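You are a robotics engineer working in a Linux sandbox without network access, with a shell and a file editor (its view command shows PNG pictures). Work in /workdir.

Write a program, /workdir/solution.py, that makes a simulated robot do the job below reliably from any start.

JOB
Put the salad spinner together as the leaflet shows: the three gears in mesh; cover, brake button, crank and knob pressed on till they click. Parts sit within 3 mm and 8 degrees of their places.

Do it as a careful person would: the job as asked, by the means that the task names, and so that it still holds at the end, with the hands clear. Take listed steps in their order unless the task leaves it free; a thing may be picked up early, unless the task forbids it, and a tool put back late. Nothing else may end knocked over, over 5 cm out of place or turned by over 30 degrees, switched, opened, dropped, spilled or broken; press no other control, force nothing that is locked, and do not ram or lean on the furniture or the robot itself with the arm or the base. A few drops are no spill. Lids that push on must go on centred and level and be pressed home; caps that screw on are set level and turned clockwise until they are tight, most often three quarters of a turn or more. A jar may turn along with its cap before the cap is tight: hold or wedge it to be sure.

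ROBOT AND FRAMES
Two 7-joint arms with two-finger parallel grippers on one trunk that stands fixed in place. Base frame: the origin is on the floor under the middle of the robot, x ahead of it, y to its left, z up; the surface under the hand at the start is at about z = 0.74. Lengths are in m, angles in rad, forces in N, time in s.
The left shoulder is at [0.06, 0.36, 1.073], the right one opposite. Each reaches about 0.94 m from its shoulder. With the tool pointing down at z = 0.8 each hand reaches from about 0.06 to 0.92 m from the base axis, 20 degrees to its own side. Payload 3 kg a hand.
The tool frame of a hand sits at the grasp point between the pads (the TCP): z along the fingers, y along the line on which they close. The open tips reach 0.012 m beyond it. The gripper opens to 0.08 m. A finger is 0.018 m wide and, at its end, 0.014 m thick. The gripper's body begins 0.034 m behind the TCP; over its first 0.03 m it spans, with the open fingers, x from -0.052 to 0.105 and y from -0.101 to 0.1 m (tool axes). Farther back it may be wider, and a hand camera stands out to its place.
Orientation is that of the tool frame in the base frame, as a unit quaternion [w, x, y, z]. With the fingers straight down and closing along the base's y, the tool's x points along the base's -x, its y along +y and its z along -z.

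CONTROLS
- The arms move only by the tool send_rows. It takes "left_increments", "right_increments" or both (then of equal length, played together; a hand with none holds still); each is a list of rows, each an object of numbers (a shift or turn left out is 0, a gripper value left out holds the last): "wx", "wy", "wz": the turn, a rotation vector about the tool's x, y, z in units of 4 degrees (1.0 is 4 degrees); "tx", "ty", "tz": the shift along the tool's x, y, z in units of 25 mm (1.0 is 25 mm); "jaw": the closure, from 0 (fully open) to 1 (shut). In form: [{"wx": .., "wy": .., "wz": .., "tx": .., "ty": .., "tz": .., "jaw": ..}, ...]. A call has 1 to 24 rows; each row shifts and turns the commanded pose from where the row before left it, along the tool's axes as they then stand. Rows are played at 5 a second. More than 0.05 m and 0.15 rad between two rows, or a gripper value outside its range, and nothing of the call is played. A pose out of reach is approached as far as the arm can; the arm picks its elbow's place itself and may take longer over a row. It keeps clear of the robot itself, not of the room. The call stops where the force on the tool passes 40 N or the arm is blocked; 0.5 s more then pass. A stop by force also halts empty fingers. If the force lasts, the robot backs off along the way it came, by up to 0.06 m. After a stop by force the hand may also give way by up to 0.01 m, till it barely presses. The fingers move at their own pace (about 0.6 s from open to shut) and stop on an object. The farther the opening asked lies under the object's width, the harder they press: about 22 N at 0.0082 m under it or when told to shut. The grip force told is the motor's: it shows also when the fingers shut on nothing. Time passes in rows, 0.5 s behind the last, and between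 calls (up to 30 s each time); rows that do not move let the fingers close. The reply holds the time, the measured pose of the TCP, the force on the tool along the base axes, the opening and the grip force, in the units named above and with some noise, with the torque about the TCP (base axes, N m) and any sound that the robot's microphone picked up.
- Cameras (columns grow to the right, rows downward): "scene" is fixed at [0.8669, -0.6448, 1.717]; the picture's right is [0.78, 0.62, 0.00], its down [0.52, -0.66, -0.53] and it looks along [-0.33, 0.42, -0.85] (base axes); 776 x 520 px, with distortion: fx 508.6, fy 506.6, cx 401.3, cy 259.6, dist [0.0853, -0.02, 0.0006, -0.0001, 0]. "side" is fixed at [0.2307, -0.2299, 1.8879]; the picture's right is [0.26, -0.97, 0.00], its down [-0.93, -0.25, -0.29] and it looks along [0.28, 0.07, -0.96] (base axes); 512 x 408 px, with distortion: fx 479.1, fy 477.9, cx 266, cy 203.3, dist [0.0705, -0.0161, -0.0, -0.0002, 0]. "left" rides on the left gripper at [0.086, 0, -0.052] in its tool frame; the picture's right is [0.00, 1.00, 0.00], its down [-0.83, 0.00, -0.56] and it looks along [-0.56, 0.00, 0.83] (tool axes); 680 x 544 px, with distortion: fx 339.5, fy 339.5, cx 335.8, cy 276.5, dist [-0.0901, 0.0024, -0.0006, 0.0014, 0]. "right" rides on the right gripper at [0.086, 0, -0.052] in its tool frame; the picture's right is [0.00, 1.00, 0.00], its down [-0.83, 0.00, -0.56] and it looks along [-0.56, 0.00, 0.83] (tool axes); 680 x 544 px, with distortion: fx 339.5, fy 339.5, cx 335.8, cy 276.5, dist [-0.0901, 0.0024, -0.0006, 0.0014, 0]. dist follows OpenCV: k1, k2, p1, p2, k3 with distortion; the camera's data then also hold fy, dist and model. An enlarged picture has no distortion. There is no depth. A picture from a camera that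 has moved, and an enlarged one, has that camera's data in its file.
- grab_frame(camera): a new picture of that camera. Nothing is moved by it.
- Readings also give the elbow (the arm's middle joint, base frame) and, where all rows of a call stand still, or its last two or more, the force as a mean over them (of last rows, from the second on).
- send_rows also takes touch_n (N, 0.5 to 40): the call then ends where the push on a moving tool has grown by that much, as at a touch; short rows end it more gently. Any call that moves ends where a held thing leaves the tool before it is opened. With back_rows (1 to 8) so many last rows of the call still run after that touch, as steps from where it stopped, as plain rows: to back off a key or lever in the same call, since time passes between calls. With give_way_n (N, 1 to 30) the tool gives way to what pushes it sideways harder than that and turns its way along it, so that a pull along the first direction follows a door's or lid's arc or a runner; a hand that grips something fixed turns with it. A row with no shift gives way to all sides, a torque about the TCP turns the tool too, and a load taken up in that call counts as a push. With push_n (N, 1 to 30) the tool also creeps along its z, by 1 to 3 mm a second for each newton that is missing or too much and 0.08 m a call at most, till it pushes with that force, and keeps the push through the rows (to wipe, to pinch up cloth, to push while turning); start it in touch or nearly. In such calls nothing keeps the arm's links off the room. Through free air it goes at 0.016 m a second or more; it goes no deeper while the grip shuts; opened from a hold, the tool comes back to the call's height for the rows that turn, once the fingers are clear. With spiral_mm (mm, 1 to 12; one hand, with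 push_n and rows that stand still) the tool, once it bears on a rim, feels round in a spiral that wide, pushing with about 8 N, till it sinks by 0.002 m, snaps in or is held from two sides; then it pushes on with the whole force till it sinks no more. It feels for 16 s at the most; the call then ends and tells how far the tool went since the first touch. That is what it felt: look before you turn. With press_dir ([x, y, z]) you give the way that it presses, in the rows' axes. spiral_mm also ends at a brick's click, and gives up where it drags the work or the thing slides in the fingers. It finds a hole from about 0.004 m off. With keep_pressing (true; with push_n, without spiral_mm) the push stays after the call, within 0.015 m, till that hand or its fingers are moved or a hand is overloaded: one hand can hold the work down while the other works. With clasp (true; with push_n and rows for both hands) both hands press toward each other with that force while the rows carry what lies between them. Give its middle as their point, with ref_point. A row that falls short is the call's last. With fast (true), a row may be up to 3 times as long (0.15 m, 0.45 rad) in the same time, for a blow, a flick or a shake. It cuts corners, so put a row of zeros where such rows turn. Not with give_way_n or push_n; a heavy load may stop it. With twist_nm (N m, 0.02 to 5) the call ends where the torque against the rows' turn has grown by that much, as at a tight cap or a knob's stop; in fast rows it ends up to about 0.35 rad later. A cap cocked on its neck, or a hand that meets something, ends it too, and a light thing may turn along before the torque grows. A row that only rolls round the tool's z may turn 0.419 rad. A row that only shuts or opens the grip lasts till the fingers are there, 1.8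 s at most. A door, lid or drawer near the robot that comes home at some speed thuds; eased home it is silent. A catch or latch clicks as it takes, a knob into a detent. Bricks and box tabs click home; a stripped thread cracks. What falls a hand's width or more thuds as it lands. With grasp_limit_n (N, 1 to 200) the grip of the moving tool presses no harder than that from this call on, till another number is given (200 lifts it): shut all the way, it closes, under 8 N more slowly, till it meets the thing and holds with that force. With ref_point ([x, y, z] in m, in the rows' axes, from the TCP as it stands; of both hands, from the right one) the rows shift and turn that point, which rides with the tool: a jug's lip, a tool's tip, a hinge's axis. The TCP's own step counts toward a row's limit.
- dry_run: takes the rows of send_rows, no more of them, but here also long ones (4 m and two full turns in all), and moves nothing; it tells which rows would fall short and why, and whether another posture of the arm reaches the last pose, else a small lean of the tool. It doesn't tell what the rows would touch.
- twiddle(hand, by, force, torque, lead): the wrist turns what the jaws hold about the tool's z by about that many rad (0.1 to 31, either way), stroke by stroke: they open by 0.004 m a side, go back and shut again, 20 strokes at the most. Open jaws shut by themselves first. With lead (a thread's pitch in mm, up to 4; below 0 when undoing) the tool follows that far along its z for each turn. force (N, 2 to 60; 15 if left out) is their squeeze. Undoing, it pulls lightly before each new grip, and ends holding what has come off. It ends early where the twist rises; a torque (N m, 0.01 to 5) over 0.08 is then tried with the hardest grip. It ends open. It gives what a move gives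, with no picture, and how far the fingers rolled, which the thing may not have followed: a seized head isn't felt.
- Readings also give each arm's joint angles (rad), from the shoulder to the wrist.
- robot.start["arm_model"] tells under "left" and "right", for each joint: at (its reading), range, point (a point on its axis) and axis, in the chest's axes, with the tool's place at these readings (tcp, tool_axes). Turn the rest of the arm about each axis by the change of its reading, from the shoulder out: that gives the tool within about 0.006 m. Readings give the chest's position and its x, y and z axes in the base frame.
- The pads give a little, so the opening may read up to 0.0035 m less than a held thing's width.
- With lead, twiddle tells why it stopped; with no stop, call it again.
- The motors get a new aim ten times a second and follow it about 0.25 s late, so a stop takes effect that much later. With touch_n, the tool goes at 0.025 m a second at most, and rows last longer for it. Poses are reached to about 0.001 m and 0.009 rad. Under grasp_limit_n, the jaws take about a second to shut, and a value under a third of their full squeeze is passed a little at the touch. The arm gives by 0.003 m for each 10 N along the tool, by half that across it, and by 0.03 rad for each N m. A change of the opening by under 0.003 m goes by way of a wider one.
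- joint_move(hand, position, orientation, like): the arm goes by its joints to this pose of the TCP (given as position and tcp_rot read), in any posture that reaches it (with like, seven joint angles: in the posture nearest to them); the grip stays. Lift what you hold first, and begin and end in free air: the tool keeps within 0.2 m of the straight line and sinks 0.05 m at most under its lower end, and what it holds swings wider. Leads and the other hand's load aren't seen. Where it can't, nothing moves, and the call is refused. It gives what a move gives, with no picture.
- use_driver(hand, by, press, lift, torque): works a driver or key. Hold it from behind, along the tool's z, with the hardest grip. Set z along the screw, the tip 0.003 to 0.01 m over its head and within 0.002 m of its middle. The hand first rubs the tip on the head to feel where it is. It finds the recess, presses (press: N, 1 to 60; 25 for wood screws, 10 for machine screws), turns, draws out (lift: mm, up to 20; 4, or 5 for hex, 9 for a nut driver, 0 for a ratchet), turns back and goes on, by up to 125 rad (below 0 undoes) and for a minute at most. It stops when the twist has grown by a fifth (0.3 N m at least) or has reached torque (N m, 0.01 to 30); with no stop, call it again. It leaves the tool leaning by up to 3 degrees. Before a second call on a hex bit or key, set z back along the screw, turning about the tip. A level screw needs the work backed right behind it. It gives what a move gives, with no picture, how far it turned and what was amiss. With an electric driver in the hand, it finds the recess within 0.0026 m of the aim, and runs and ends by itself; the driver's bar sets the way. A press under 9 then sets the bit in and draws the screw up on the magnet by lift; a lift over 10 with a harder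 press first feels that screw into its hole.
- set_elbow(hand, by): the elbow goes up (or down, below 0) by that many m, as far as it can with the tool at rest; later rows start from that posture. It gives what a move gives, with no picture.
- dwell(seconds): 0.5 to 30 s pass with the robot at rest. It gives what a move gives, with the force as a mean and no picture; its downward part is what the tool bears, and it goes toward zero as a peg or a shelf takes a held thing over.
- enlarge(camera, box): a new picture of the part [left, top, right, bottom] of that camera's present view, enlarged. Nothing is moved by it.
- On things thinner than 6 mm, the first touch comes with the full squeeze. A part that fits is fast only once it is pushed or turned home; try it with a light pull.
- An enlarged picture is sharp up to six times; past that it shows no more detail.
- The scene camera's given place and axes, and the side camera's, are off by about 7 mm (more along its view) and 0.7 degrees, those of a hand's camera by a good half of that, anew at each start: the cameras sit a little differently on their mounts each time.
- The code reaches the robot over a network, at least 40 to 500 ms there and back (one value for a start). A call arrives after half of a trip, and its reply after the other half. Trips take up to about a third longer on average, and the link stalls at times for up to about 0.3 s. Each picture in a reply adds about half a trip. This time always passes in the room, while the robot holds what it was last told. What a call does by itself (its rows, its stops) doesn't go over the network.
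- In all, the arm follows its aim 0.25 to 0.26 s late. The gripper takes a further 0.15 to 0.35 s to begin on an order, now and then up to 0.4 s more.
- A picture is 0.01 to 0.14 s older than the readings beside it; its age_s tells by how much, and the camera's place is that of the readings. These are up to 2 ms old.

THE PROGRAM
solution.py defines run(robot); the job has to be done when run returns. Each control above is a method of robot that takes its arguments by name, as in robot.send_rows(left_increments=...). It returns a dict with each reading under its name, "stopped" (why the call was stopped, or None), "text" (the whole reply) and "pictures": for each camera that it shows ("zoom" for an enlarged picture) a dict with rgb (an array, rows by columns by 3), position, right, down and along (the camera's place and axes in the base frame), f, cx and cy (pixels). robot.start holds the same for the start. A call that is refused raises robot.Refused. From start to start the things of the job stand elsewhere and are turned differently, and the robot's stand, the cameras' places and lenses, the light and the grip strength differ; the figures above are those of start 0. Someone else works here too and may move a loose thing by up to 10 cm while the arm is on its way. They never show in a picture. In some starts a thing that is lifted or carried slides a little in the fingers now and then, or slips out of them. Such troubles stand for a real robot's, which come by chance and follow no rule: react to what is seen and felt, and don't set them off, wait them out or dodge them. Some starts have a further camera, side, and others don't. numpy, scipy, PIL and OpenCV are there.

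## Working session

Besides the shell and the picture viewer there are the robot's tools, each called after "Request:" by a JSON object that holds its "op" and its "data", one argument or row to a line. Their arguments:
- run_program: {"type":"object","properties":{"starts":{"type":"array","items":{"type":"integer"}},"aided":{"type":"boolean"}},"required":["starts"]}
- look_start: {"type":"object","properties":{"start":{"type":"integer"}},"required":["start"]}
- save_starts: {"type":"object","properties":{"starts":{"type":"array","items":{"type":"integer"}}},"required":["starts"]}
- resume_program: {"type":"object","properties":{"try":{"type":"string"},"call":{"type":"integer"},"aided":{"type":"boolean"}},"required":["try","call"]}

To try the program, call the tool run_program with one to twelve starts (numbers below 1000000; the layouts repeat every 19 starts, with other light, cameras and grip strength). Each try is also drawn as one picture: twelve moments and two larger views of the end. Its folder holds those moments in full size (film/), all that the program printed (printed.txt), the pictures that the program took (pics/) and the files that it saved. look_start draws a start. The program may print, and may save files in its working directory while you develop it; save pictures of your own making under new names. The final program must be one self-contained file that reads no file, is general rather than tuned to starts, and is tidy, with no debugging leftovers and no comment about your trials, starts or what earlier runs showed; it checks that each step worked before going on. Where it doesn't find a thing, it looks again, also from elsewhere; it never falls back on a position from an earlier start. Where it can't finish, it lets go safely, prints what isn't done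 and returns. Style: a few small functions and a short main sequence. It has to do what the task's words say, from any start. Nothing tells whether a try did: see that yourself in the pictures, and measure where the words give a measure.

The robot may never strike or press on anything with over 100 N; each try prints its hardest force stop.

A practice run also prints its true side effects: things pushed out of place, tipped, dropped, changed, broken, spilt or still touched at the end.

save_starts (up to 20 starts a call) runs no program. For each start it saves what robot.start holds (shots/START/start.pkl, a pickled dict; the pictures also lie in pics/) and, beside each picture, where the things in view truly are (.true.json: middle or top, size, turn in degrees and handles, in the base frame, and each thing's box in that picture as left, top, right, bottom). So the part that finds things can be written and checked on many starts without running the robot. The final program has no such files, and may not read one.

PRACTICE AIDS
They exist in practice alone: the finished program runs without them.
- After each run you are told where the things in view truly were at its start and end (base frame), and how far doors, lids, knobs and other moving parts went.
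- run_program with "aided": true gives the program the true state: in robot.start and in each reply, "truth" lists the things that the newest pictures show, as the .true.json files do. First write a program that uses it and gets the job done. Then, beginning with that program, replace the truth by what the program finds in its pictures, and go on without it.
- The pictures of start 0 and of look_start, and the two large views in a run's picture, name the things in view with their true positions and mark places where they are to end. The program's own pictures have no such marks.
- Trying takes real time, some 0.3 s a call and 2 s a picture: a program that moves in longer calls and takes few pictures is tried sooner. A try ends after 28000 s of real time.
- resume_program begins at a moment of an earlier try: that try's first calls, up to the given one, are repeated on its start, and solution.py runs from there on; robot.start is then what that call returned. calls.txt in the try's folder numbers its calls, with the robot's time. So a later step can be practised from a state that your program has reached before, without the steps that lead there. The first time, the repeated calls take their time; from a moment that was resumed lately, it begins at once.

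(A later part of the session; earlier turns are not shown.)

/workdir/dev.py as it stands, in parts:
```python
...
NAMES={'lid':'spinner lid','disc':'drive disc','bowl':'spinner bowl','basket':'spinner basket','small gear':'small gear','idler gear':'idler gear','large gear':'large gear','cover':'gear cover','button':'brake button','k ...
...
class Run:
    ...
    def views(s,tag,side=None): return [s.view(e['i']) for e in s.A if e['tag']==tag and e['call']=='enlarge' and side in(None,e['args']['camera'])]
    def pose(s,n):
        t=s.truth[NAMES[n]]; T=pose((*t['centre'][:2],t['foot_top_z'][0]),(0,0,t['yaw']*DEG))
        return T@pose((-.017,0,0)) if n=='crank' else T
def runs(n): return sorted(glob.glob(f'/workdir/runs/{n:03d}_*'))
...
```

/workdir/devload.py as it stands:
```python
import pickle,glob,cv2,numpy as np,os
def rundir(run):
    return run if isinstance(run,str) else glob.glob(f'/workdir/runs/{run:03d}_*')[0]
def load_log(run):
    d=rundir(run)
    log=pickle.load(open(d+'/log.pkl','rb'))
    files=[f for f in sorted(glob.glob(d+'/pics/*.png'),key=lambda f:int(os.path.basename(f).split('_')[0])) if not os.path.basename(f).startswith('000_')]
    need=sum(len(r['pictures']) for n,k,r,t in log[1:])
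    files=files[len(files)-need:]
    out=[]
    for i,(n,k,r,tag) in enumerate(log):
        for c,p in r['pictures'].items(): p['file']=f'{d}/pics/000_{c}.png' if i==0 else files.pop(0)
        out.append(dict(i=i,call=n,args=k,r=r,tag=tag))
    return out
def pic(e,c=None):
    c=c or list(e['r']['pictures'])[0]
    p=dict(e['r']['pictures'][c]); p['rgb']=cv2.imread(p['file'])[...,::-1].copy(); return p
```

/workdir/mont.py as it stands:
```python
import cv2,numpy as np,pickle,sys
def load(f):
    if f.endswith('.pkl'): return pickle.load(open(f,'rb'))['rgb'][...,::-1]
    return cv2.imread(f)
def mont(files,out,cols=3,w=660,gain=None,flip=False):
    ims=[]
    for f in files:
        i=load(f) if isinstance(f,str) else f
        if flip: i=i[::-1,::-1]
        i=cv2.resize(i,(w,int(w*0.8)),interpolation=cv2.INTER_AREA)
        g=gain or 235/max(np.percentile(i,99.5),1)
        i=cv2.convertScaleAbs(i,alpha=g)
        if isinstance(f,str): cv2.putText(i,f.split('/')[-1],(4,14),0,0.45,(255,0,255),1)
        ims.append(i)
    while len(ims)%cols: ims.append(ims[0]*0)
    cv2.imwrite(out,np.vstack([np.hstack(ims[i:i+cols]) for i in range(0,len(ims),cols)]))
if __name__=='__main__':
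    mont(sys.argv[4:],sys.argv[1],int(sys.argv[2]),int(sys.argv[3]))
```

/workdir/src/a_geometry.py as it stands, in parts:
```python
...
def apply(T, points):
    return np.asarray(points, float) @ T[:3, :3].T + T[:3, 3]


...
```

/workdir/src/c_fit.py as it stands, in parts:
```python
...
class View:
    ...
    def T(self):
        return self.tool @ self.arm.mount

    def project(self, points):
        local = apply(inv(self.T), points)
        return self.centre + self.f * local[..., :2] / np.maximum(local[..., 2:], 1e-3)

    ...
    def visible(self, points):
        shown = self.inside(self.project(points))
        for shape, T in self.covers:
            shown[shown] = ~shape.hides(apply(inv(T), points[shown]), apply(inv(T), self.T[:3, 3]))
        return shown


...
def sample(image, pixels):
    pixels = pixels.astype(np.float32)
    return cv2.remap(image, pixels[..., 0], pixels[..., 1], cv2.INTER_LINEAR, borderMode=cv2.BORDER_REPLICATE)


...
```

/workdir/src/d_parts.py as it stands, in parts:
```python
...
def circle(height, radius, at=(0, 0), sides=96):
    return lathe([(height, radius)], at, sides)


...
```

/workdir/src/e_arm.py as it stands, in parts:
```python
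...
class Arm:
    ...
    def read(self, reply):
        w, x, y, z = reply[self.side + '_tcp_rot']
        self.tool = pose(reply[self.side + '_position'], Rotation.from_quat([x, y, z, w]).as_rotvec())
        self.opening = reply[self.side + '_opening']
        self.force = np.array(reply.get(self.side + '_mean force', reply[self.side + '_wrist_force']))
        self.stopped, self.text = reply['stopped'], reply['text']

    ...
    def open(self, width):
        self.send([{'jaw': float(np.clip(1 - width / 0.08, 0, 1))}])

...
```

```bash
cd /workdir && cat exp1.py exp2.py t7.py; head -60 v/summ.txt
```

```text
import time
NAMES={'lid':'spinner lid','disc':'drive disc','bowl':'spinner bowl','basket':'spinner basket','small gear':'small gear','idler gear':'idler gear','large gear':'large gear','cover':'gear cover','button':'brake button','knob':'spinner knob','crank':'spinner crank'}
np.set_printoptions(precision=2,suppress=True,linewidth=200)
def truth_pose(tr,n):
    t={t['name']:t for t in tr}[NAMES[n]]; T=pose((*t['centre'][:2],t['foot_top_z'][0]),(0,0,t['yaw']*DEG))
    return T@pose((-.017,0,0)) if n=='crank' else T
def S(T): return f'{T[:3,3]*1000} yaw {yaw_of(T)/DEG:.1f} tilt {tilt_of(T)/DEG:.2f}'
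def look(arm,n,T,spots,rad=None):
    sh=SHAPES[n]; c=apply(T,sh.middle); vs=[]
    for h,e,d in spots:
        arm.move(arm.viewpoint(c,h*DEG,e*DEG,d)); arm.robot.tag=n
        vs.append(arm.picture(c,rad or sh.radius*1.1+.008)); arm.robot.tag=None
    return vs
def up(arm,z=.93):
    T=arm.tool.copy(); T[2,3]=max(z,T[2,3]); arm.move(T)
def over(arm,G,z=.93):
    up(arm,z); T=G.copy(); T[2,3]=z; arm.move(T)
def grasp(h,ang,x=0): return pose((x*MM,0,h*MM+PAD),(0,0,ang*DEG))@DOWN
def cheapest(arm,Ts): return min(Ts,key=lambda T:abs(arm.heading(T)))
def run(robot):
    robot=Logged(robot)
    try: main(robot)
    finally: robot.save()
def main(robot):
    W={n:truth_pose(robot.start['truth'],n) for n in NAMES}
    L,R=Arm(robot,'left'),Arm(robot,'right')
    park={a:pose((.35,.5*a.sign,1.05))@DOWN for a in (L,R)}
    for a,n in ((L,'disc'),(R,'lid')):
        s=a.sign; (R if a is L else L).move(park[R if a is L else L])
        vs=look(a,n,W[n],[(0,85,.4),(0,60,.2),(-70*s,50,.22),(50*s,50,.3),(-120*s,65,.22)])
        t=time.process_time()
        W[n],q=refine(SHAPES[n],W[n],vs,(5,4,3,2,1.5,1,.7,.5,.3,.3,.3),calibrate=True)
        m=inv(MOUNT)@a.mount
        print('calib',a.side,m[:3,3]*1000,turn_of(m)/DEG,S(W[n]),q,time.process_time()-t)
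        up(a)
    R.move(park[R])
    def measure(arm,n,rad=None,covers=(),T=None,doubt=(5,5,5,15,15,15)):
        up(arm); T=W[n] if T is None else T
        d=.19 if SHAPES[n].radius<.04 else .24
        vs=look(arm,n,T,[(-50*arm.sign,50,d),(0,65,d)],rad)
        for v in vs: v.covers+=[(SHAPES[c],W[c]) for c in covers]
        W[n],q=refine(SHAPES[n],T,vs,doubt=doubt); print('measure',n,S(W[n]),round(q,2)); return vs
    measure(L,'bowl')
    plan=[(L,'basket','bowl',(0,0,7.7),54,21.8,range(0,360,30),range(0,360,60),90,12,0),
      (L,'disc','basket',(0,0,57.5),25,12.6,range(0,360,30),range(0,360,60),40,12,0),
      (R,'lid','disc',(0,0,16.3),19,22,(50,230),range(0,360,90),45,40,0),
      (L,'small gear','lid',(0,0,19.9),9.5,25,[14.37+18+90+36*k for k in range(10)],(0,180),25,11,0),
      (L,'idler gear','lid',(15.8,19.08,19.9),9.5,29.5,[5.37+15+90+30*k for k in range(12)],range(0,360,30),25,12,0),
      (L,'large gear','lid',(46,0,19.9),20,12.9,range(0,360,30),range(0,360,90),25,12,0),
      (R,'cover','lid',(28,0,9.4),36.5,24,range(0,360,30),(0,),45,27,35),
      (R,'button','lid',(-54,0,9.4),17.5,21.7,range(0,360,30),range(0,360,30),25,10,35),
      (R,'crank','large gear',(0,0,29.1),9.5,22,(0,180),range(0,360,90),25,12,35),
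      (R,'knob','crank',(36,0,8.26),16,24,range(0,360,30),range(0,360,30),30,19,15)]
    last=L; done=['bowl']
    for arm,n,base,seat,h,width,angs,syms,hover,sink,press in plan:
        print('=====',n,robot.log[-1][2].get('clock'))
        if arm is not last: up(last); last.move(park[last])
        last=arm
        if n=='lid': measure(arm,'disc')
        measure(arm,n)
        seats=[W[base]@pose(np.array(seat)*MM,(0,0,s*DEG)) for s in syms]
        if n=='lid': seats=[min(seats,key=lambda T:abs(wrap(yaw_of(T)+90*DEG)))]
        if n=='crank': seats=[min(seats,key=lambda T:abs(wrap(yaw_of(T)-yaw_of(W['lid']))))]
        opts=[(T,grasp(h,a,-12.1 if n=='cover' else 0)) for T in seats for a in angs]
        if n=='small gear': opts=[(T,g) for T,g in opts if abs(wrap(yaw_of(T@g@DOWN)-yaw_of(W['lid'])-50*DEG,np.pi))<19*DEG]
        if n=='idler gear': opts=[(T,g) for T,g in opts if abs(wrap(yaw_of(T@g@DOWN)-yaw_of(W['lid'])-40*DEG,np.pi))<15.1*DEG]
        if n=='button': opts=[(T,g) for T,g in opts if abs(wrap(yaw_of(T@g@DOWN)-yaw_of(W['lid']),np.pi))<15.1*DEG]
        def cost(o):
            T,g=o; return sum(abs(arm.heading(X@g)+arm.sign*30*DEG) for X in (T,W[n]))
        seatT,g=min(opts,key=cost); rel=inv(W[base])@seatT
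        G=W[n]@g; arm.open((width+12)*MM); over(arm,G); arm.move(rise(.02)@G); arm.move(G,speed=.02); arm.settle(G)
        print('grasp err',(arm.tool[:3,3]-G[:3,3])*1000,arm.force)
        held=inv(arm.tool)@W[n]
        arm.open(0); print('opening',arm.opening,arm.text[-400:].replace('\n',' | ') if n=='basket' else '')
        arm.move(rise(.03)@arm.tool,speed=.04); arm.read(robot.dwell(seconds=.6)); print('weight',arm.force)
        goal=seatT@inv(held); over(arm,goal,max(.93,goal[2,3]+hover*MM)); arm.move(rise(hover*MM)@goal)
        sh=SHAPES[n]; robot.tag='held '+n; v=arm.picture(apply(arm.tool@held,sh.middle),sh.radius*1.1+.003)
        T,q=refine(sh,v.tool@held,[v],doubt=(1.5,1.5,1.5,4,4,4)); print('in hand',S(inv(held)@inv(v.tool)@T),round(q,2),'opening',arm.opening); held=inv(v.tool)@T
        if n not in('basket','disc','lid'):
            robot.tag='base '+base; v=arm.picture(seatT[:3,3],.06); v.covers+=[(sh,T)]+[(SHAPES[c],W[c]) for c in done if c not in(base,'bowl','basket')]
            B,q=refine(SHAPES[base],W[base],[v],doubt=(3,3,.2,.3,.3,3)); print('base',base,S(inv(W[base])@B),round(q,2)); W[base]=B
        robot.tag=None
        seatT=W[base]@rel; goal=seatT@inv(held)
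        pre=rise((sink+3)*MM)@goal; arm.move(pre,speed=.03); arm.settle(pre); print('pre err',(arm.tool[:3,3]-pre[:3,3])*1000,turn_of(arm.tool@inv(pre))/DEG)
        def rep(what): print('  ',what,'off',(arm.tool[:3,3]-goal[:3,3])*1000,'yaw %.1f'%(yaw_of(arm.tool@inv(goal))/DEG),'F',arm.force,'open',arm.opening,arm.stopped,[l for l in arm.text.split('\n') if 'sound' in l.lower() or 'click' in l.lower()])
        down=lambda d,k,**o: arm.send(arm.rows([rise(-d*(i+1)/k)@arm.tool for i in range(k)]),**o)
        down((sink+5)*MM,min(24,sink+5),touch_n=4); rep('touch'); print(arm.text) if n in('basket',) else None
        if n=='disc' and arm.tool[2,3]-goal[2,3]>.003:
            for i in range(8):
                P=pose(goal[:3,3]); arm.send(arm.rows([P@spin(5*DEG)@inv(P)@arm.tool])+[{},{}]); rep('turn')
                if arm.force[2]<1.5:
                    down(.01,10,touch_n=4); rep('touch')
                    if arm.tool[2,3]-goal[2,3]<.002: break
        if press:
            for i in range(24):
                arm.send(arm.rows([rise(-.001)@arm.tool])+[{},{}]); rep('press')
                if 'click' in arm.text: print(arm.text)
                if arm.force[2]>press: break
            arm.move(rise(arm.force[2]*.0003)@arm.tool,speed=.01); rep('eased')
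        W[n]=arm.tool@held
        arm.open((width+5)*MM); rep('opened'); arm.move(rise(.04)@arm.tool,speed=.04); arm.open(.08)
        done.append(n)
        vs=measure(arm,n,covers=[c for c in done if c not in(n,'bowl','basket')])
        print('  rel to base',S(inv(W[base])@W[n]))
        vs=look(arm,'lid',W['bowl']@rise(.082),[(0,65,.26)],.1)
        for c in done[:-1]:
            if c=='bowl' and len(done)>3 or c=='basket' and len(done)>2: continue
            vs[0].covers=vs[0].covers[:1]+[(SHAPES[k],W[k]) for k in done if k not in(c,'bowl','basket')]
            T,q=refine(SHAPES[c],W[c],vs,doubt=(3,3,.2,.3,.3,5)); print('   ',c,'moved',S(inv(W[c])@T),round(q,2))
            if c in('lid','disc','bowl','large gear'): W[c]=T
    up(last); last.move(park[last])
NAMES={'lid':'spinner lid','disc':'drive disc','bowl':'spinner bowl','basket':'spinner basket','small gear':'small gear','idler gear':'idler gear','large gear':'large gear','cover':'gear cover','button':'brake button','knob':'spinner knob','crank':'spinner crank'}
np.set_printoptions(precision=2,suppress=True,linewidth=200)
def truth_pose(t,n):
    T=pose((*t['centre'][:2],t['foot_top_z'][0]),(0,0,t['yaw']*DEG))
    return T@pose((-.017,0,0)) if n=='crank' else T
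def S(T): return f'{T[:3,3]*1000} yaw {yaw_of(T)/DEG:.1f} tilt {tilt_of(T)/DEG:.2f}'
TR={}
def note(robot):
    for t in robot.log[-1][2].get('truth',[]):
        if t['name'] in TR and t['name']!='prep board' and np.linalg.norm(np.array(t['centre'])-TR[t['name']]['centre'])>.006: print('MOVED',t['name'],TR[t['name']]['centre'],t['centre'],t['tilt'],'call',len(robot.log))
        TR[t['name']]=t
def look(arm,n,c,spots,rad):
    vs=[]
    for h,e,d in spots:
        arm.move(arm.viewpoint(c,h*DEG,e*DEG,d)); arm.robot.tag=n
        vs.append(arm.picture(c,rad)); arm.robot.tag=None; note(arm.robot)
    return vs
def grasp(h,ang,x=0): return pose((x*MM,0,h*MM+PAD),(0,0,ang*DEG))@DOWN
def run(robot):
    robot=Logged(robot); note(robot)
    try: main(robot)
    finally: robot.save()
def main(robot):
    L,R=Arm(robot,'left'),Arm(robot,'right')
    for a in (L,R):
        for x,y,e in ((.40,.2,75),(.42,.48,75),(.64,.34,80)):
            T=a.viewpoint((x,y*a.sign,1.17),0,e*DEG,0); a.move(T); robot.tag='survey'; a.picture(apply(T@MOUNT,(0,0,.4)),1); robot.tag=None; note(robot)
    park={a:pose((.35,.5*a.sign,1.05))@DOWN for a in (L,R)}
    R.move(park[R])
    for a,n,h,w,angs,extra in ((L,'disc',25,13,range(0,360,30),['knob']),(R,'lid',19,22,(50,230),['crank'])):
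        s=a.sign; T=truth_pose(TR[NAMES[n]],n); c=apply(T,SHAPES[n].middle)
        vs=look(a,'calib '+n,c,[(0,75,.38),(40*s,50,.28),(-20*s,60,.2),(-90*s,55,.22)],.1)
        T,q=refine(SHAPES[n],T,vs,(5,4,3,2,1.5,1,.7,.5,.3,.3,.3),calibrate=True); m=inv(MOUNT)@a.mount
        print('calib',a.side,m[:3,3]*1000,turn_of(m)/DEG,S(T),q)
        for k in NAMES:
            t=TR.get(NAMES[k])
            if t and (t['tilt']>3 or k=='knob') and (t['centre'][1]>-.05)==(a is L):
                look(a,k,np.array(t['centre']),[(-60*s,55,.22),(0,65,.22)],SHAPES[k].radius+.02)
        if q>.7:
            g=min([grasp(h,x) for x in angs],key=lambda g:abs(a.heading(T@g)+s*30*DEG)); G=T@g
            a.open((w+14)*MM); a.move(rise(.12)@G,rise(.02)@G); a.picture(c,.1); note(robot)
            if np.linalg.norm(np.array(TR[NAMES[n]]['centre'])-c)<.006:
                for rep in range(3):
                    a.move(G,speed=.03); a.settle(G); held=inv(a.tool)@T; a.open(0)
                    ok=a.move(rise(.1)@G,pose((-.12,0,.1))@G,rise(.1)@G,rise(.02)@G)
                    robot.tag='held '+n; v=a.picture(apply(a.tool@held,SHAPES[n].middle),.1); robot.tag=None
                    X,q=refine(SHAPES[n],v.tool@held,[v],(4,3,2,1.5,1,.7,.5,.3),doubt=(3,3,3,8,8,8)); print('carry',n,ok,a.stopped,robot.log[-2][2].get('heard'),a.opening,S(inv(held)@inv(v.tool)@X),round(q,2))
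                    if not ok: note(robot); break
                    a.move(rise(-.002)@T@inv(inv(v.tool)@X),speed=.03,touch_n=4); a.open((w+14)*MM); a.move(rise(.02)@G)
            a.open(.08); a.move(rise(.12)@G)
        a.move(park[a])
    robot.grab_frame(camera='scene'); 
    print([ (i,e[2]['heard']) for i,e in enumerate(robot.log) if e[2].get('heard')],[(i,e[2]['stopped'][:60]) for i,e in enumerate(robot.log) if e[2].get('stopped') and 'as much as was asked' not in e[2]['stopped']])
exec(open('dev.py').read())
MT=pickle.load(open('MT7.pkl','rb'))
ims=[]
def fs(op):
    g=op/2/MM
    return Shape([block(-9,9,*sorted((s*g,s*(g+14))),-6,12) for s in (1,-1)],step=.7)
for d in ('/workdir/runs/007_start194','/workdir/runs/007_start207'):
    R=Run(d)
    for v in (R.views('survey','left')[0],R.views('survey','right')[1],R.views('held lid')[0]):
        v.arm.mount=MT[d,v.arm.side]; v.covers=[]
        op=R.A[v.i-1]['r'][v.arm.side+'_opening']
        u=v.project(apply(v.tool,(0,op/2+.006,.002))).astype(int); h=60; z=5
        im=cv2.getRectSubPix(v.rgb[...,::-1].copy(),(h*5//2,2*h),(float(u[0]),float(u[1]))); im=cv2.convertScaleAbs(cv2.resize(im,None,fx=z,fy=z,interpolation=cv2.INTER_CUBIC),alpha=1.5)
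        for p in model_edges(fs(op),v.tool,v)[2]: cv2.circle(im,tuple(((p-u+(h*5/4,h))*z).astype(int)),1,(255,0,255),-1)
        ims.append(im)
mont(ims,'v/a.png',3,640,gain=1)
--- 0 [0.5117, 0.1069, 1.0421] [0.4994, -0.286, 1.0418] [-0.0, -0.0001, 1.0732] ['scene', 'right', 'left', 'side'] [ 0.8669 -0.6448  1.717 ]
  spinner bowl     [0.596, -0.099, 0.784] [0.169, 0.169, 0.088] -89.0 0 [0.74, 0.828] 
  spinner basket   [0.656, 0.299, 0.786] [0.147, 0.147, 0.068] -14.0 0 [0.752, 0.82] 
  drive disc       [0.667, 0.09, 0.775] [0.137, 0.137, 0.046] -180.0 0 [0.752, 0.798] 
  spinner lid      [0.632, -0.307, 0.768] [0.174, 0.174, 0.032] -176.0 0 [0.752, 0.784] 
  small gear       [0.418, 0.33, 0.744] [0.025, 0.026, 0.009] -113.0 0 [0.74, 0.749] 
  idler gear       [0.452, 0.071, 0.754] [0.03, 0.03, 0.009] -156.0 48 [0.736, 0.771] 
  large gear       [0.519, 0.118, 0.772] [0.047, 0.047, 0.04] 176.0 0 [0.752, 0.792] 
  gear cover       [0.666, -0.553, 0.769] [0.105, 0.083, 0.038] -113.0 9 [0.74, 0.798] 
  brake button     [0.541, -0.526, 0.763] [0.022, 0.022, 0.022] 44.0 0 [0.752, 0.774] 
  spinner crank    [0.441, -0.102, 0.753] [0.056, 0.022, 0.026] -64.0 0 [0.74, 0.766] 
  spinner knob     [0.557, -0.448, 0.766] [0.024, 0.024, 0.028] 38.0 0 [0.752, 0.78] 
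  prep board       [0.59, 0.179, 0.746] [0.336, 0.262, 0.012] -91.0 0 [0.74, 0.752] 
  prep board       [0.587, -0.37, 0.746] [0.336, 0.262, 0.012] -91.0 0 [0.74, 0.752] 
  spinner leaflet  [0.873, -0.023, 0.873] [0.42, 0.193, 0.265] -93.0 0 [0.74, 1.005] 
--- 1 [0.5632, 0.2695, 1.0618] [0.4965, -0.2344, 1.0982] [0.0001, 0.0001, 1.073] ['scene', 'right', 'left', 'side'] [ 0.2627 -1.4407  1.8526]
  spinner bowl     [0.589, 0.005, 0.784] [0.169, 0.169, 0.088] -90.0 0 [0.74, 0.828] 
  spinner basket   [0.641, 0.426, 0.786] [0.147, 0.147, 0.068] 77.0 0 [0.752, 0.82] 
  drive disc       [0.634, 0.191, 0.775] [0.137, 0.137, 0.046] -90.0 0 [0.752, 0.798] 
  spinner lid      [0.626, -0.193, 0.768] [0.174, 0.174, 0.032] -90.0 0 [0.752, 0.784] 
  small gear       [0.427, 0.372, 0.744] [0.025, 0.026, 0.009] -28.0 0 [0.74, 0.749] 
  idler gear       [0.453, 0.454, 0.752] [0.03, 0.03, 0.009] 22.0 39 [0.739, 0.766] 
  large gear       [0.437, 0.075, 0.76] [0.047, 0.047, 0.04] 38.0 0 [0.74, 0.78] 
  gear cover       [0.714, -0.405, 0.769] [0.105, 0.083, 0.038] -55.0 9 [0.74, 0.798] 
  brake button     [0.458, -0.309, 0.763] [0.022, 0.022, 0.022] -102.0 0 [0.752, 0.774] 
  spinner crank    [0.404, -0.112, 0.753] [0.056, 0.022, 0.026] -74.0 0 [0.74, 0.766] 
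  spinner knob     [0.411, -0.237, 0.752] [0.024, 0.024, 0.028] -99.0 90 [0.737, 0.767] 
  prep board       [0.584, 0.281, 0.746] [0.336, 0.262, 0.012] -90.0 0 [0.74, 0.752] 
  prep board       [0.584, -0.271, 0.746] [0.336, 0.262, 0.012] -90.0 0 [0.74, 0.752] 
--- 2 [0.528, 0.234, 1.0638] [0.5823, -0.3079, 1.0715] [0.0001, -0.0001, 1.073] ['scene', 'right', 'left', 'side'] [ 0.2535 -0.7485  1.6195]
  spinner bowl     [0.486, -0.094, 0.784] [0.169, 0.169, 0.088] -94.0 0 [0.74, 0.828] 
  spinner basket   [0.58, 0.351, 0.786] [0.147, 0.147, 0.068] -46.0 0 [0.752, 0.82] 
  drive disc       [0.533, 0.132, 0.775] [0.137, 0.137, 0.046] 28.0 0 [0.752, 0.798] 
  spinner lid      [0.526, -0.293, 0.768] [0.174, 0.174, 0.032] -90.0 0 [0.752, 0.784] 
  small gear       [0.328, 0.104, 0.744] [0.025, 0.026, 0.009] 49.0 0 [0.74, 0.749] 
  idler gear       [0.302, 0.26, 0.745] [0.03, 0.03, 0.009] 75.0 0 [0.74, 0.749] 
  large gear       [0.388, 0.368, 0.767] [0.047, 0.047, 0.04] 64.0 20 [0.737, 0.797] 
  gear cover       [0.631, -0.479, 0.768] [0.105, 0.083, 0.038] 179.0 11 [0.74, 0.797] 
  brake button     [0.616, -0.172, 0.751] [0.022, 0.022, 0.022] 111.0 0 [0.74, 0.762] 
  spinner crank    [0.295, -0.204, 0.753] [0.056, 0.022, 0.026] -43.0 0 [0.74, 0.766] 
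  spinner knob     [0.391, -0.313, 0.766] [0.024, 0.024, 0.028] -125.0 0 [0.752, 0.78] 
  prep board       [0.48, 0.187, 0.746] [0.336, 0.262, 0.012] -87.0 0 [0.74, 0.752] 
  prep board       [0.484, -0.371, 0.746] [0.336, 0.262, 0.012] -90.0 0 [0.74, 0.752] 
  spinner leaflet  [0.783, -0.134, 0.873] [0.42, 0.193, 0.265] -78.0 0 [0.74, 1.005] 
--- 3 [0.6271, 0.2825, 1.0551] [0.4849, -0.2082, 1.0655] [0.0, 0.0001, 1.073] ['scene', 'right', 'left', 'side'] [ 0.2531 -0.8227  1.5201]
  spinner bowl     [0.546, -0.044, 0.784] [0.169, 0.169, 0.088] -89.0 0 [0.74, 0.828] 
  spinner basket   [0.584, 0.362, 0.786] [0.147, 0.147, 0.068] -132.0 0 [0.752, 0.82] 
  drive disc       [0.584, 0.141, 0.775] [0.137, 0.137, 0.046] -90.0 0 [0.752, 0.798] 
  spinner lid      [0.575, -0.237, 0.768] [0.174, 0.174, 0.032] -90.0 0 [0.752, 0.784] 
  small gear       [0.412, 0.449, 0.744] [0.025, 0.026, 0.009] -47.0 0 [0.74, 0.749] 
  idler gear       [0.385, 0.397, 0.745] [0.03, 0.03, 0.009] 89.0 0 [0.74, 0.749] 
  large gear       [0.451, 0.133, 0.772] [0.047, 0.047, 0.04] -144.0 0 [0.752, 0.792] 
  gear cover       [0.645, -0.428, 0.771] [0.105, 0.083, 0.038] 104.0 0 [0.752, 0.79] 
  brake button     [0.696, -0.287, 0.751] [0.022, 0.022, 0.022] -25.0 0 [0.74, 0.762] 
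  spinner crank    [0.363, -0.033, 0.753] [0.056, 0.022, 0.026] 19.0 0 [0.74, 0.766] 
  spinner knob     [0.518, -0.522, 0.754] [0.024, 0.024, 0.028] -57.0 0 [0.74, 0.768] 
  prep board       [0.534, 0.231, 0.746] [0.336, 0.262, 0.012] -90.0 0 [0.74, 0.752] 
  prep board       [0.533, -0.316, 0.746] [0.336, 0.262, 0.012] -90.0 0 [0.74, 0.752] 
  spinner leaflet  [0.828, -0.062, 0.873] [0.42, 0.193, 0.265] -89.0 0 [0.74, 1.005] 
--- 4 [0.5764, 0.1858, 1.0424] [0.471, -0.2212, 1.0726] [-0.0001, -0.0002, 1.0731] ['scene', 'right', 'left', 'side'] [ 0.9589 -0.5353  1.7964]
```

View /workdir/start0/pics/000_scene.png

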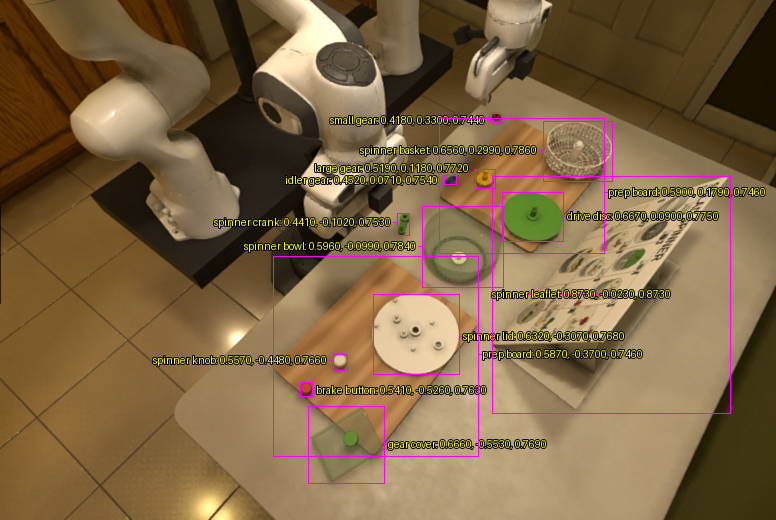

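View /workdir/start0/pics/000_left.png

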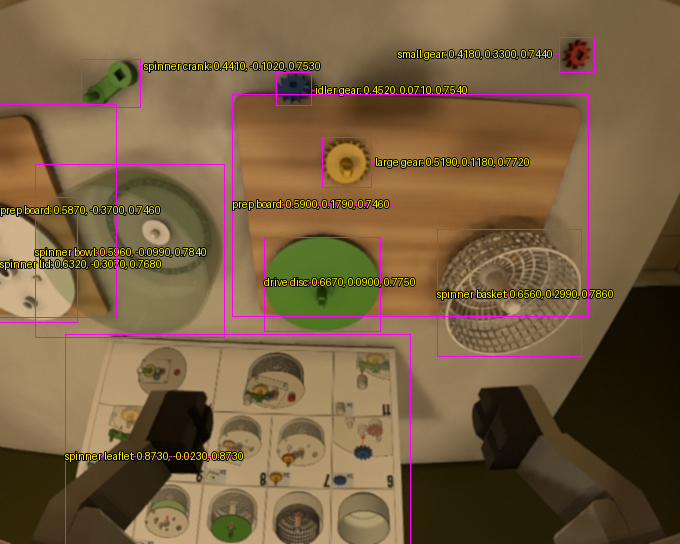

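```bash
cd /workdir && rm -f v/a.png && cat > t8.py <<'E'
exec(open('dev.py').read())
d=runs(7); print([os.path.basename(x) for x in d])
R=Run(d[int(sys.argv[1])])
mont([v.rgb[::-1,::-1,::-1].copy() for v in R.views('survey')],'v/a.png',3,660)
E
python3 t8.py 2; grep -E "^---|bowl|board|leaflet" v/summ.txt | cut -c1-75 | awk '{printf "%s ",$0} NR%5==0{print ""}' | sed 's/  */ /g' | head -0; python3 - <<'E'
import re
t=open('/workdir/v/summ.txt').read().split('--- ')[1:]
for b in t:
    L=b.split('\n'); s=L[0].split()[0]+': '
    for l in L[1:]:
        m=re.match(r'\s+(.*?)\s+\[(.*?)\] \[.*?\] (\S+) (\S+)',l)
        if m:
            c=[float(x) for x in m[2].split(',')]
            n=m[1].replace('spinner ','').replace('prep ','').replace('gear cover','cover').replace(' gear','').replace('drive ','').replace('brake ','')
            s+=f"{n[:4]}({c[0]*100:.0f},{c[1]*100:.0f}{'' if m[4]=='0' else ',t'+m[4]}) "
    print(s)
E
```

```text
['007_start190', '007_start191', '007_start192', '007_start194', '007_start198', '007_start199', '007_start200', '007_start201', '007_start202', '007_start204', '007_start205', '007_start207']
0: bowl(60,-10) bask(66,30) disc(67,9) lid(63,-31) smal(42,33) idle(45,7,t48) larg(52,12) cove(67,-55,t9) butt(54,-53) cran(44,-10) knob(56,-45) boar(59,18) boar(59,-37) leaf(87,-2) 
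1: bowl(59,0) bask(64,43) disc(63,19) lid(63,-19) smal(43,37) idle(45,45,t39) larg(44,8) cove(71,-40,t9) butt(46,-31) cran(40,-11) knob(41,-24,t90) boar(58,28) boar(58,-27) 
2: bowl(49,-9) bask(58,35) disc(53,13) lid(53,-29) smal(33,10) idle(30,26) larg(39,37,t20) cove(63,-48,t11) butt(62,-17) cran(30,-20) knob(39,-31) boar(48,19) boar(48,-37) leaf(78,-13) 
3: bowl(55,-4) bask(58,36) disc(58,14) lid(57,-24) smal(41,45) idle(38,40) larg(45,13) cove(64,-43) butt(70,-29) cran(36,-3) knob(52,-52) boar(53,23) boar(53,-32) leaf(83,-6) 
4: bowl(64,-10) bask(69,37,t10) disc(68,9) lid(68,-29) smal(45,10) idle(48,4) larg(51,39) cove(70,-58,t7) butt(49,-49) cran(47,-24) knob(56,-34) boar(63,18) boar(63,-37) 
5: bowl(62,-10) bask(70,29) disc(63,9) lid(62,-31) smal(42,22) idle(49,7) larg(40,4) cove(48,-57,t8) butt(74,-44) cran(40,-40) knob(49,-26) boar(58,18) boar(57,-39) leaf(85,-18) 
6: bowl(63,-4) bask(68,32) disc(68,14) lid(68,-24) smal(76,47) idle(49,-2) larg(50,26) cove(64,-48) butt(74,-38) cran(45,-26) knob(56,-17) boar(64,-32) boar(63,23) leaf(93,-7) 
7: bowl(60,-4) bask(62,36) disc(64,16) lid(62,-24) smal(40,28) idle(41,17) larg(45,-5) cove(55,-52,t10) butt(40,-23) cran(45,-36) knob(59,-41) boar(59,24) boar(58,-32) 
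8: bowl(68,-4) bask(78,32) disc(75,14) lid(73,-24) smal(56,26) idle(55,-10) larg(57,41,t30) cove(81,-48,t8) butt(50,-27) cran(54,-26) knob(66,-40) boar(68,-32) boar(68,23) leaf(98,-10) 
9: bowl(72,-15) bask(83,24,t12) disc(76,5) lid(73,-34) smal(67,27) idle(51,14) larg(53,0,t16) cove(77,-62,t8) butt(63,-62) cran(52,-34) knob(51,-25) boar(68,-42) boar(68,13) 
10: bowl(64,0) bask(72,46,t11) disc(62,19) lid(68,-25) smal(50,12,t54) idle(45,24) larg(48,38,t16) cove(68,-47,t8) butt(46,-5) cran(51,-47) knob(47,-37,t90) boar(63,-27) boar(63,28) leaf(92,-4) 
11: bowl(69,-4) bask(81,36) disc(73,14) lid(73,-24) smal(58,28) idle(55,14,t28) larg(60,43) cove(70,-43) butt(47,-19,t52) cran(53,-27,t16) knob(53,-47) boar(70,24) boar(68,-32) 
12: bowl(49,-3) bask(42,48,t7) disc(50,25) lid(52,-24) smal(70,27) idle(29,18) larg(33,-7) cove(56,-46) butt(36,-31) cran(30,-19) knob(36,-48) boar(48,-32) leaf(76,-0) boar(47,26) 
13: bowl(68,-0) bask(82,38) disc(65,20) lid(72,-24) smal(50,33) idle(69,44) larg(57,43) cove(58,-50,t6) butt(53,11) cran(50,5) knob(80,-38) boar(67,-29) boar(70,28) 
14: bowl(53,-14) bask(62,29) disc(58,4) lid(53,-34) smal(35,-0) idle(41,-2) larg(36,17) cove(69,-52,t9) butt(68,-18) cran(38,-32,t13) knob(39,-56) boar(53,13) leaf(81,-6) boar(53,-42) 
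15: bowl(58,-15) bask(66,28) disc(63,4) lid(63,-34) smal(40,14) idle(48,24) larg(41,-14) cove(50,-62,t8) butt(43,-46) cran(44,-30,t19) knob(51,-47) boar(58,-42) boar(58,13) 
16: bowl(69,6) bask(55,24) disc(73,25) lid(73,-15) smal(68,45) idle(66,40) larg(55,3) cove(55,-18) butt(51,-37) cran(83,-35) knob(64,-38) boar(67,34) boar(68,-22) 
17: bowl(63,10) bask(74,53) disc(68,29) lid(68,-9) smal(46,33) idle(54,29) larg(45,20) cove(66,-27) butt(46,-6) cran(79,-30,t16) knob(57,-37) boar(63,-17) boar(63,38) 
18: bowl(54,-9) bask(60,35) disc(58,10) lid(58,-29) smal(46,28) idle(37,-8) larg(34,-16) cove(68,-47,t11) butt(37,-46) cran(53,-56) knob(39,-35) boar(53,-37) boar(53,19) leaf(80,-10) 
```

View /workdir/v/a.png

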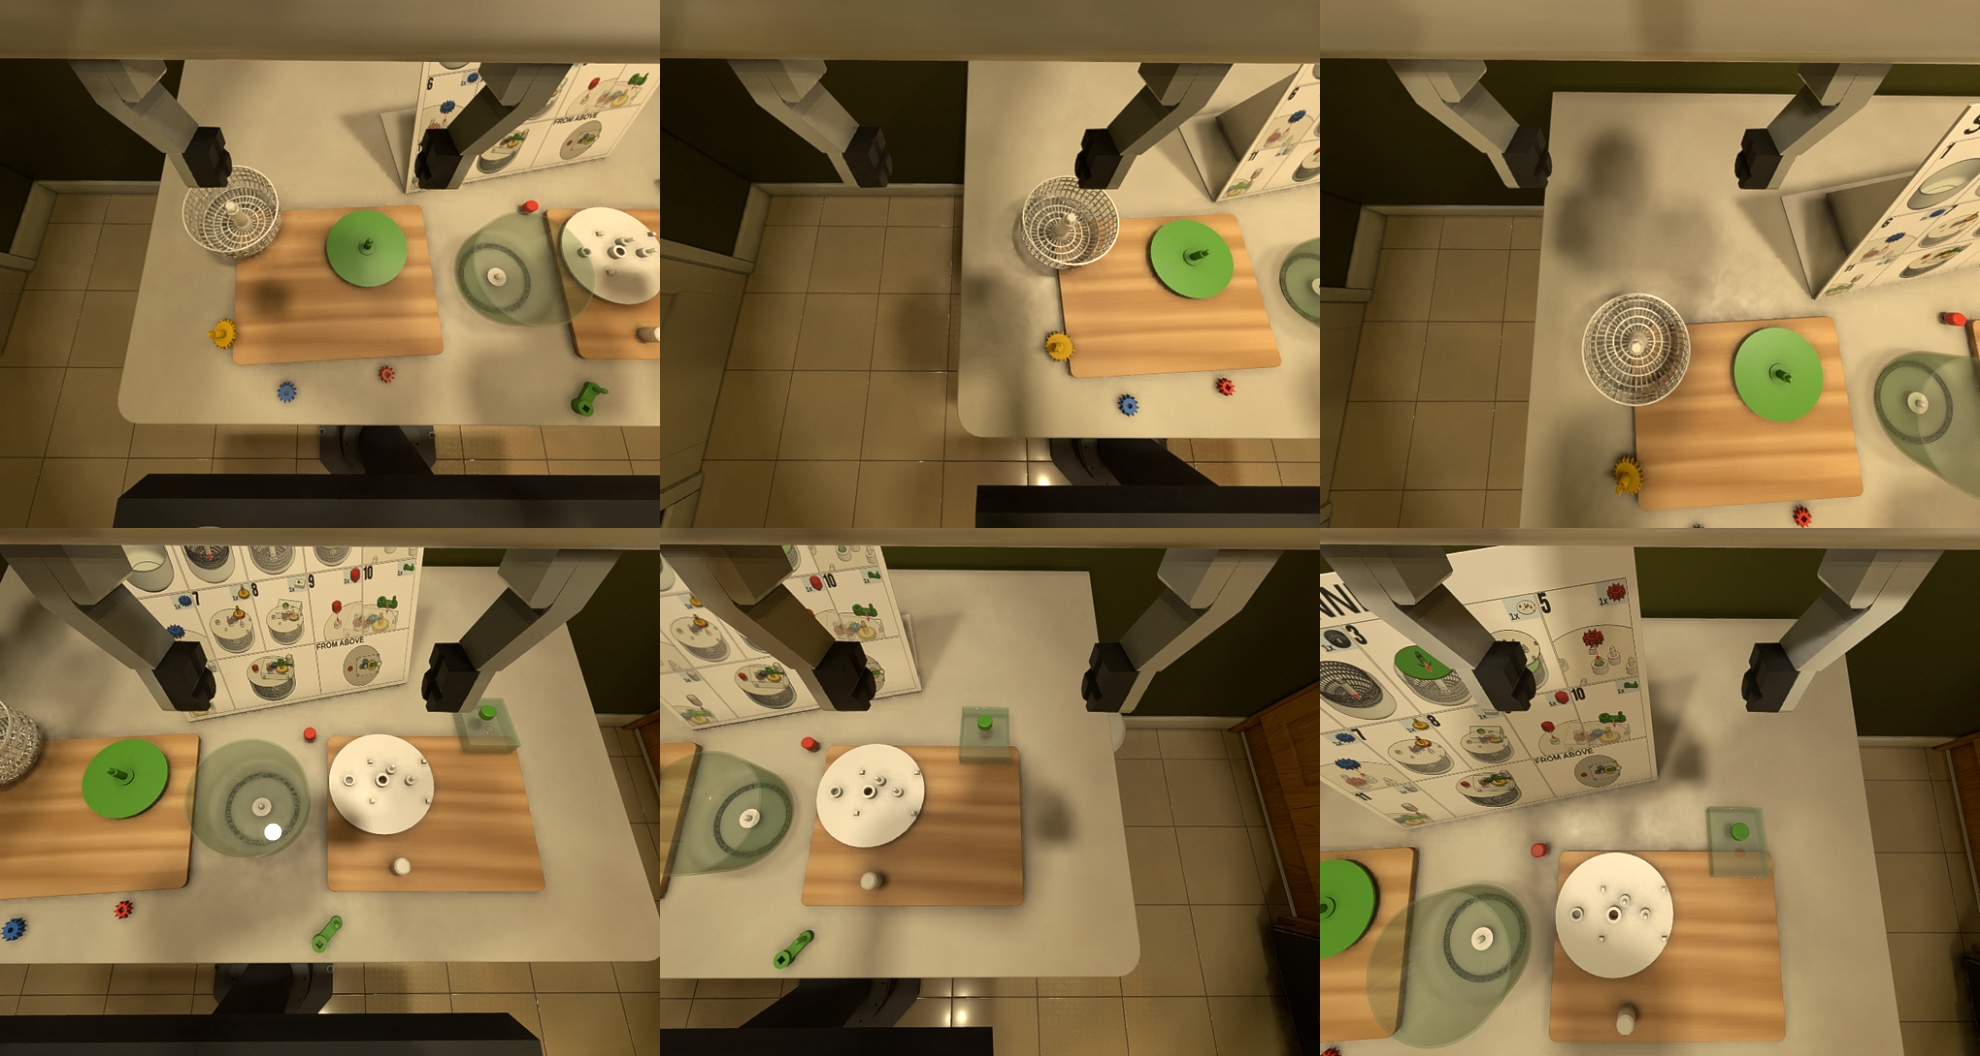

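```bash
cd /workdir && cat > t8.py <<'E'
exec(open('dev.py').read())
for d in runs(7):
    A=load_log(d)
    for e in A:
        if 'left the tool' in str(e['r'].get('stopped')):
            side='left' if 'left_increments' in e['args'] else 'right'
            print(d[-3:],e['i'],side)
            for f in A[e['i']-4:e['i']+2]:
                r=f['r']; print('  ',f['call'],len(f['args'].get(side+'_increments',[])),r.get('clock'),r.get(side+'_position'),r.get(side+'_opening'),r.get('heard'),r.get('stopped'))
            print(e['r']['text'][:700])
print(A[0]['r'].keys())
print(A[0]['r']['arm_model']['left'])
E
python3 t8.py; cat > t9.py <<'E'
exec(open('dev.py').read())
MT=pickle.load(open('MT7.pkl','rb'))
import collections
C=collections.defaultdict(list)
pts={'disc':(0,.045,.011),'small gear':(.007,0,.009),'idler gear':(.008,0,.009),'large gear':(0,.014,.009),'cover':(-.012,0,.038),'button':(0,0,.022),'crank':(.02,0,.0074),'knob':(0,0,.027),'lid':(-.04,.04,.009)}
for d in runs(7):
    R=Run(d)
    for v in R.views('survey'):
        v.arm.mount=MT[d,v.arm.side]
        g=np.stack(np.meshgrid(np.arange(.3,.8,.01),np.arange(-.5,.5,.01),[.74]),-1).reshape(-1,3)
        g=g[v.visible(g)]; col=sample(v.image,v.project(g)[None])[0]
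        ch=col-col.mean(1,keepdims=True); sat=ch[:,0]-ch[:,2]
        ref=np.median(col[(sat<np.percentile(sat,50))&(sat>np.percentile(sat,15))],0); C['ref'].append(ref)
        def add(n,P):
            if v.visible(P[None])[0]: C[n].append(sample(v.image,v.project(P)[None,None])[0,0]-ref)
        for n,p in pts.items():
            if NAMES[n] in R.truth and R.truth[NAMES[n]]['tilt']<3: add(n,apply(R.pose(n),p))
        C['all']+=list(col-ref)
def f(a): a=np.array(a); return np.c_[a[:,0]-a[:,1],a[:,2]-a[:,1],a[:,1]]
for n,a in C.items():
    if n!='all': print(n,len(a),np.percentile(f(a),[5,50,95],axis=0).T.ravel())
im=np.full((800,800,3),255,np.uint8)
for n,a in [('all',C['all'])]+[x for x in C.items() if x[0] not in('all','ref')]:
    for q,c in zip(f(a),a): cv2.circle(im,(int(400+q[0]*250),int(400-q[1]*250)),1 if n=='all' else 3,(0,0,0) if n=='all' else [float(x) for x in np.clip(np.exp(c)*200,0,255)[::-1]],-1)
cv2.imwrite('v/a.png',im)
E
rm -f v/a.png; python3 t9.py
```

```text
198 88 right
   send_rows 2 147.6 [0.7261, -0.244, 0.776] 0.0358 None None
   send_rows 2 148.8 [0.726, -0.2439, 0.7746] 0.0358 None None
   send_rows 2 150.1 [0.7254, -0.243, 0.7751] 0.0358 None None
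   send_rows 1 151.5 [0.7254, -0.2431, 0.775] 0.0212 None None
   send_rows 19 154.0 [0.688, -0.2438, 0.8749] 0.0001 None stopped in row 9 (right hand): the held thing left the tool; the commanded pose is now the measured one
   enlarge 0 None None None None None
clock: 154.0
left_position: [0.3509, 0.4981, 1.046]
left_tcp_rot: [0.0, 0.001, 1.0, 0.002]
left_wrist_force: [-1.8, -0.8, 0.7]
left_ft_torque: [0.03, -0.13, 0.01]
left_opening: 0.0797
left_finger_force: 0.0
left_joint angles: [-0.332, -0.702, -0.108, 2.779, -0.082, 1.063, -0.375]
left_elbow: [-0.0775, 0.3233, 1.3639]
right_position: [0.688, -0.2438, 0.8749]
right_tcp_rot: [0.003, 0.345, 0.938, 0.002]
right_wrist_force: [-2.1, -1.4, 0.3]
right_ft_torque: [0.09, -0.15, -0.04]
right_opening: 0.0001
right_finger_force: 18.6
right_joint angles: [0.208, 0.522, -0.026, 1.871, 0.021, 0.745, 0.874]
right_elbow: [0.2833, -0.3155, 1.305]
right joints allow a turn about the tool's z of: [1.745, -5.061]

201 66 right
   send_rows 2 91.8 [0.7257, -0.2424, 0.7739] 0.0363 None None
   send_rows 2 92.9 [0.7249, -0.2439, 0.7743] 0.0363 None None
   send_rows 2 93.9 [0.7256, -0.2436, 0.774] 0.0363 None None
   send_rows 1 95.2 [0.7257, -0.2435, 0.7741] 0.0212 None None
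   send_rows 19 97.9 [0.6192, -0.2439, 0.8741] 0.0003 thud stopped in row 11 (right hand): the held thing left the tool; the commanded pose is now the measured one
   enlarge 0 None None None None None
clock: 97.9
left_position: [0.3492, 0.5003, 1.0507]
left_tcp_rot: [0.0, 0.002, 1.0, 0.0]
left_wrist_force: [-0.1, -0.1, 0.2]
left_ft_torque: [-0.02, -0.02, -0.02]
left_opening: 0.08
left_finger_force: 0.1
left_joint angles: [-0.188, -0.733, -0.251, 2.77, -0.188, 1.096, -0.293]
left_elbow: [-0.0979, 0.3518, 1.3625]
right_position: [0.6192, -0.2439, 0.8741]
right_tcp_rot: [0.002, 0.341, 0.94, 0.005]
right_wrist_force: [0.8, 0.6, 1.5]
right_ft_torque: [-0.03, -0.03, 0.03]
right_opening: 0.0003
right_finger_force: 27.6
right_joint angles: [0.175, 0.356, 0.028, 2.15, -0.005, 0.627, 0.902]
right_elbow: [0.2431, -0.3252, 1.3407]
right joints allow a turn about the tool's z of: [1.745, -5.236]
chest
dict_keys(['stopped', 'text', 'clock', 'left_position', 'left_tcp_rot', 'left_wrist_force', 'left_ft_torque', 'left_opening', 'left_finger_force', 'left_joint angles', 'left_elbow', 'right_position', 'right_tcp_rot', 'right_wrist_force', 'right_ft_torque', 'right_opening', 'right_finger_force', 'right_joint angles', 'right_elbow', 'chest position', 'chest axes', 'truth', 'arm_model', 'pictures'])
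{'at': [-0.01745, -0.3262, 0.07208, 2.34817, 0.02566, 1.11893, 0.03979], 'range': [[-2.86234, 2.86234], [-1.72788, 1.72788], [-2.86234, 2.86234], [0.10472, 3.03687], [-2.86234, 2.86234], [-0.57596, 3.12414], [-3.64774, 2.07694]], 'point': [[0.06, 0.36, 0.0], [0.06, 0.36, 0.0], [-0.0413, 0.3582, 0.2993], [0.0368, 0.3537, 0.3257], [0.4179, 0.3364, 0.2323], [0.4179, 0.3364, 0.2323], [0.5058, 0.3329, 0.1253]], 'axis': [[0.0, 0.0, -1.0], [-0.0174, 0.9998, 0.0], [0.3204, 0.0056, -0.9473], [0.0509, 0.9984, 0.0231], [-0.899, 0.0357, 0.4366], [0.0397, 0.9992, 0.0], [0.0, 0.0, 1.0]], 'slides': [False, False, False, False, False, False, False], 'tcp': [0.5058, 0.3329, 0.0253], 'tool_axes': [[-1.0, -0.0001, 0.0], [-0.0001, 1.0, 0.0], [0.0, 0.0, -1.0]]}
ref 72 [ 0.06  0.11  0.15 -0.3  -0.25 -0.21  4.8   4.96  5.11]
disc 55 [-0.49 -0.45 -0.32 -0.73 -0.6  -0.3  -0.29 -0.06  0.05]
small gear 44 [ 0.4   0.58  0.78 -0.08 -0.01  0.08 -1.09 -0.68 -0.4 ]
large gear 32 [ 0.12  0.15  0.21 -1.09 -0.81 -0.36 -0.26 -0.04  0.12]
crank 31 [-0.46 -0.4  -0.25 -0.67 -0.57 -0.16 -0.24 -0.1   0.09]
lid 45 [-0.05 -0.03 -0.01  0.03  0.07  0.11  0.14  0.31  0.4 ]
button 42 [ 0.54  0.79  0.92 -0.16 -0.08  0.06 -0.87 -0.7  -0.26]
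knob 31 [-0.03 -0.01  0.02  0.01  0.05  0.09  0.01  0.27  0.34]
idler gear 39 [-0.41 -0.28 -0.19  0.35  0.45  0.53 -0.58 -0.36 -0.17]
cover 8 [-0.47 -0.42 -0.34 -0.71 -0.63 -0.36 -0.43 -0.07  0.03]
```

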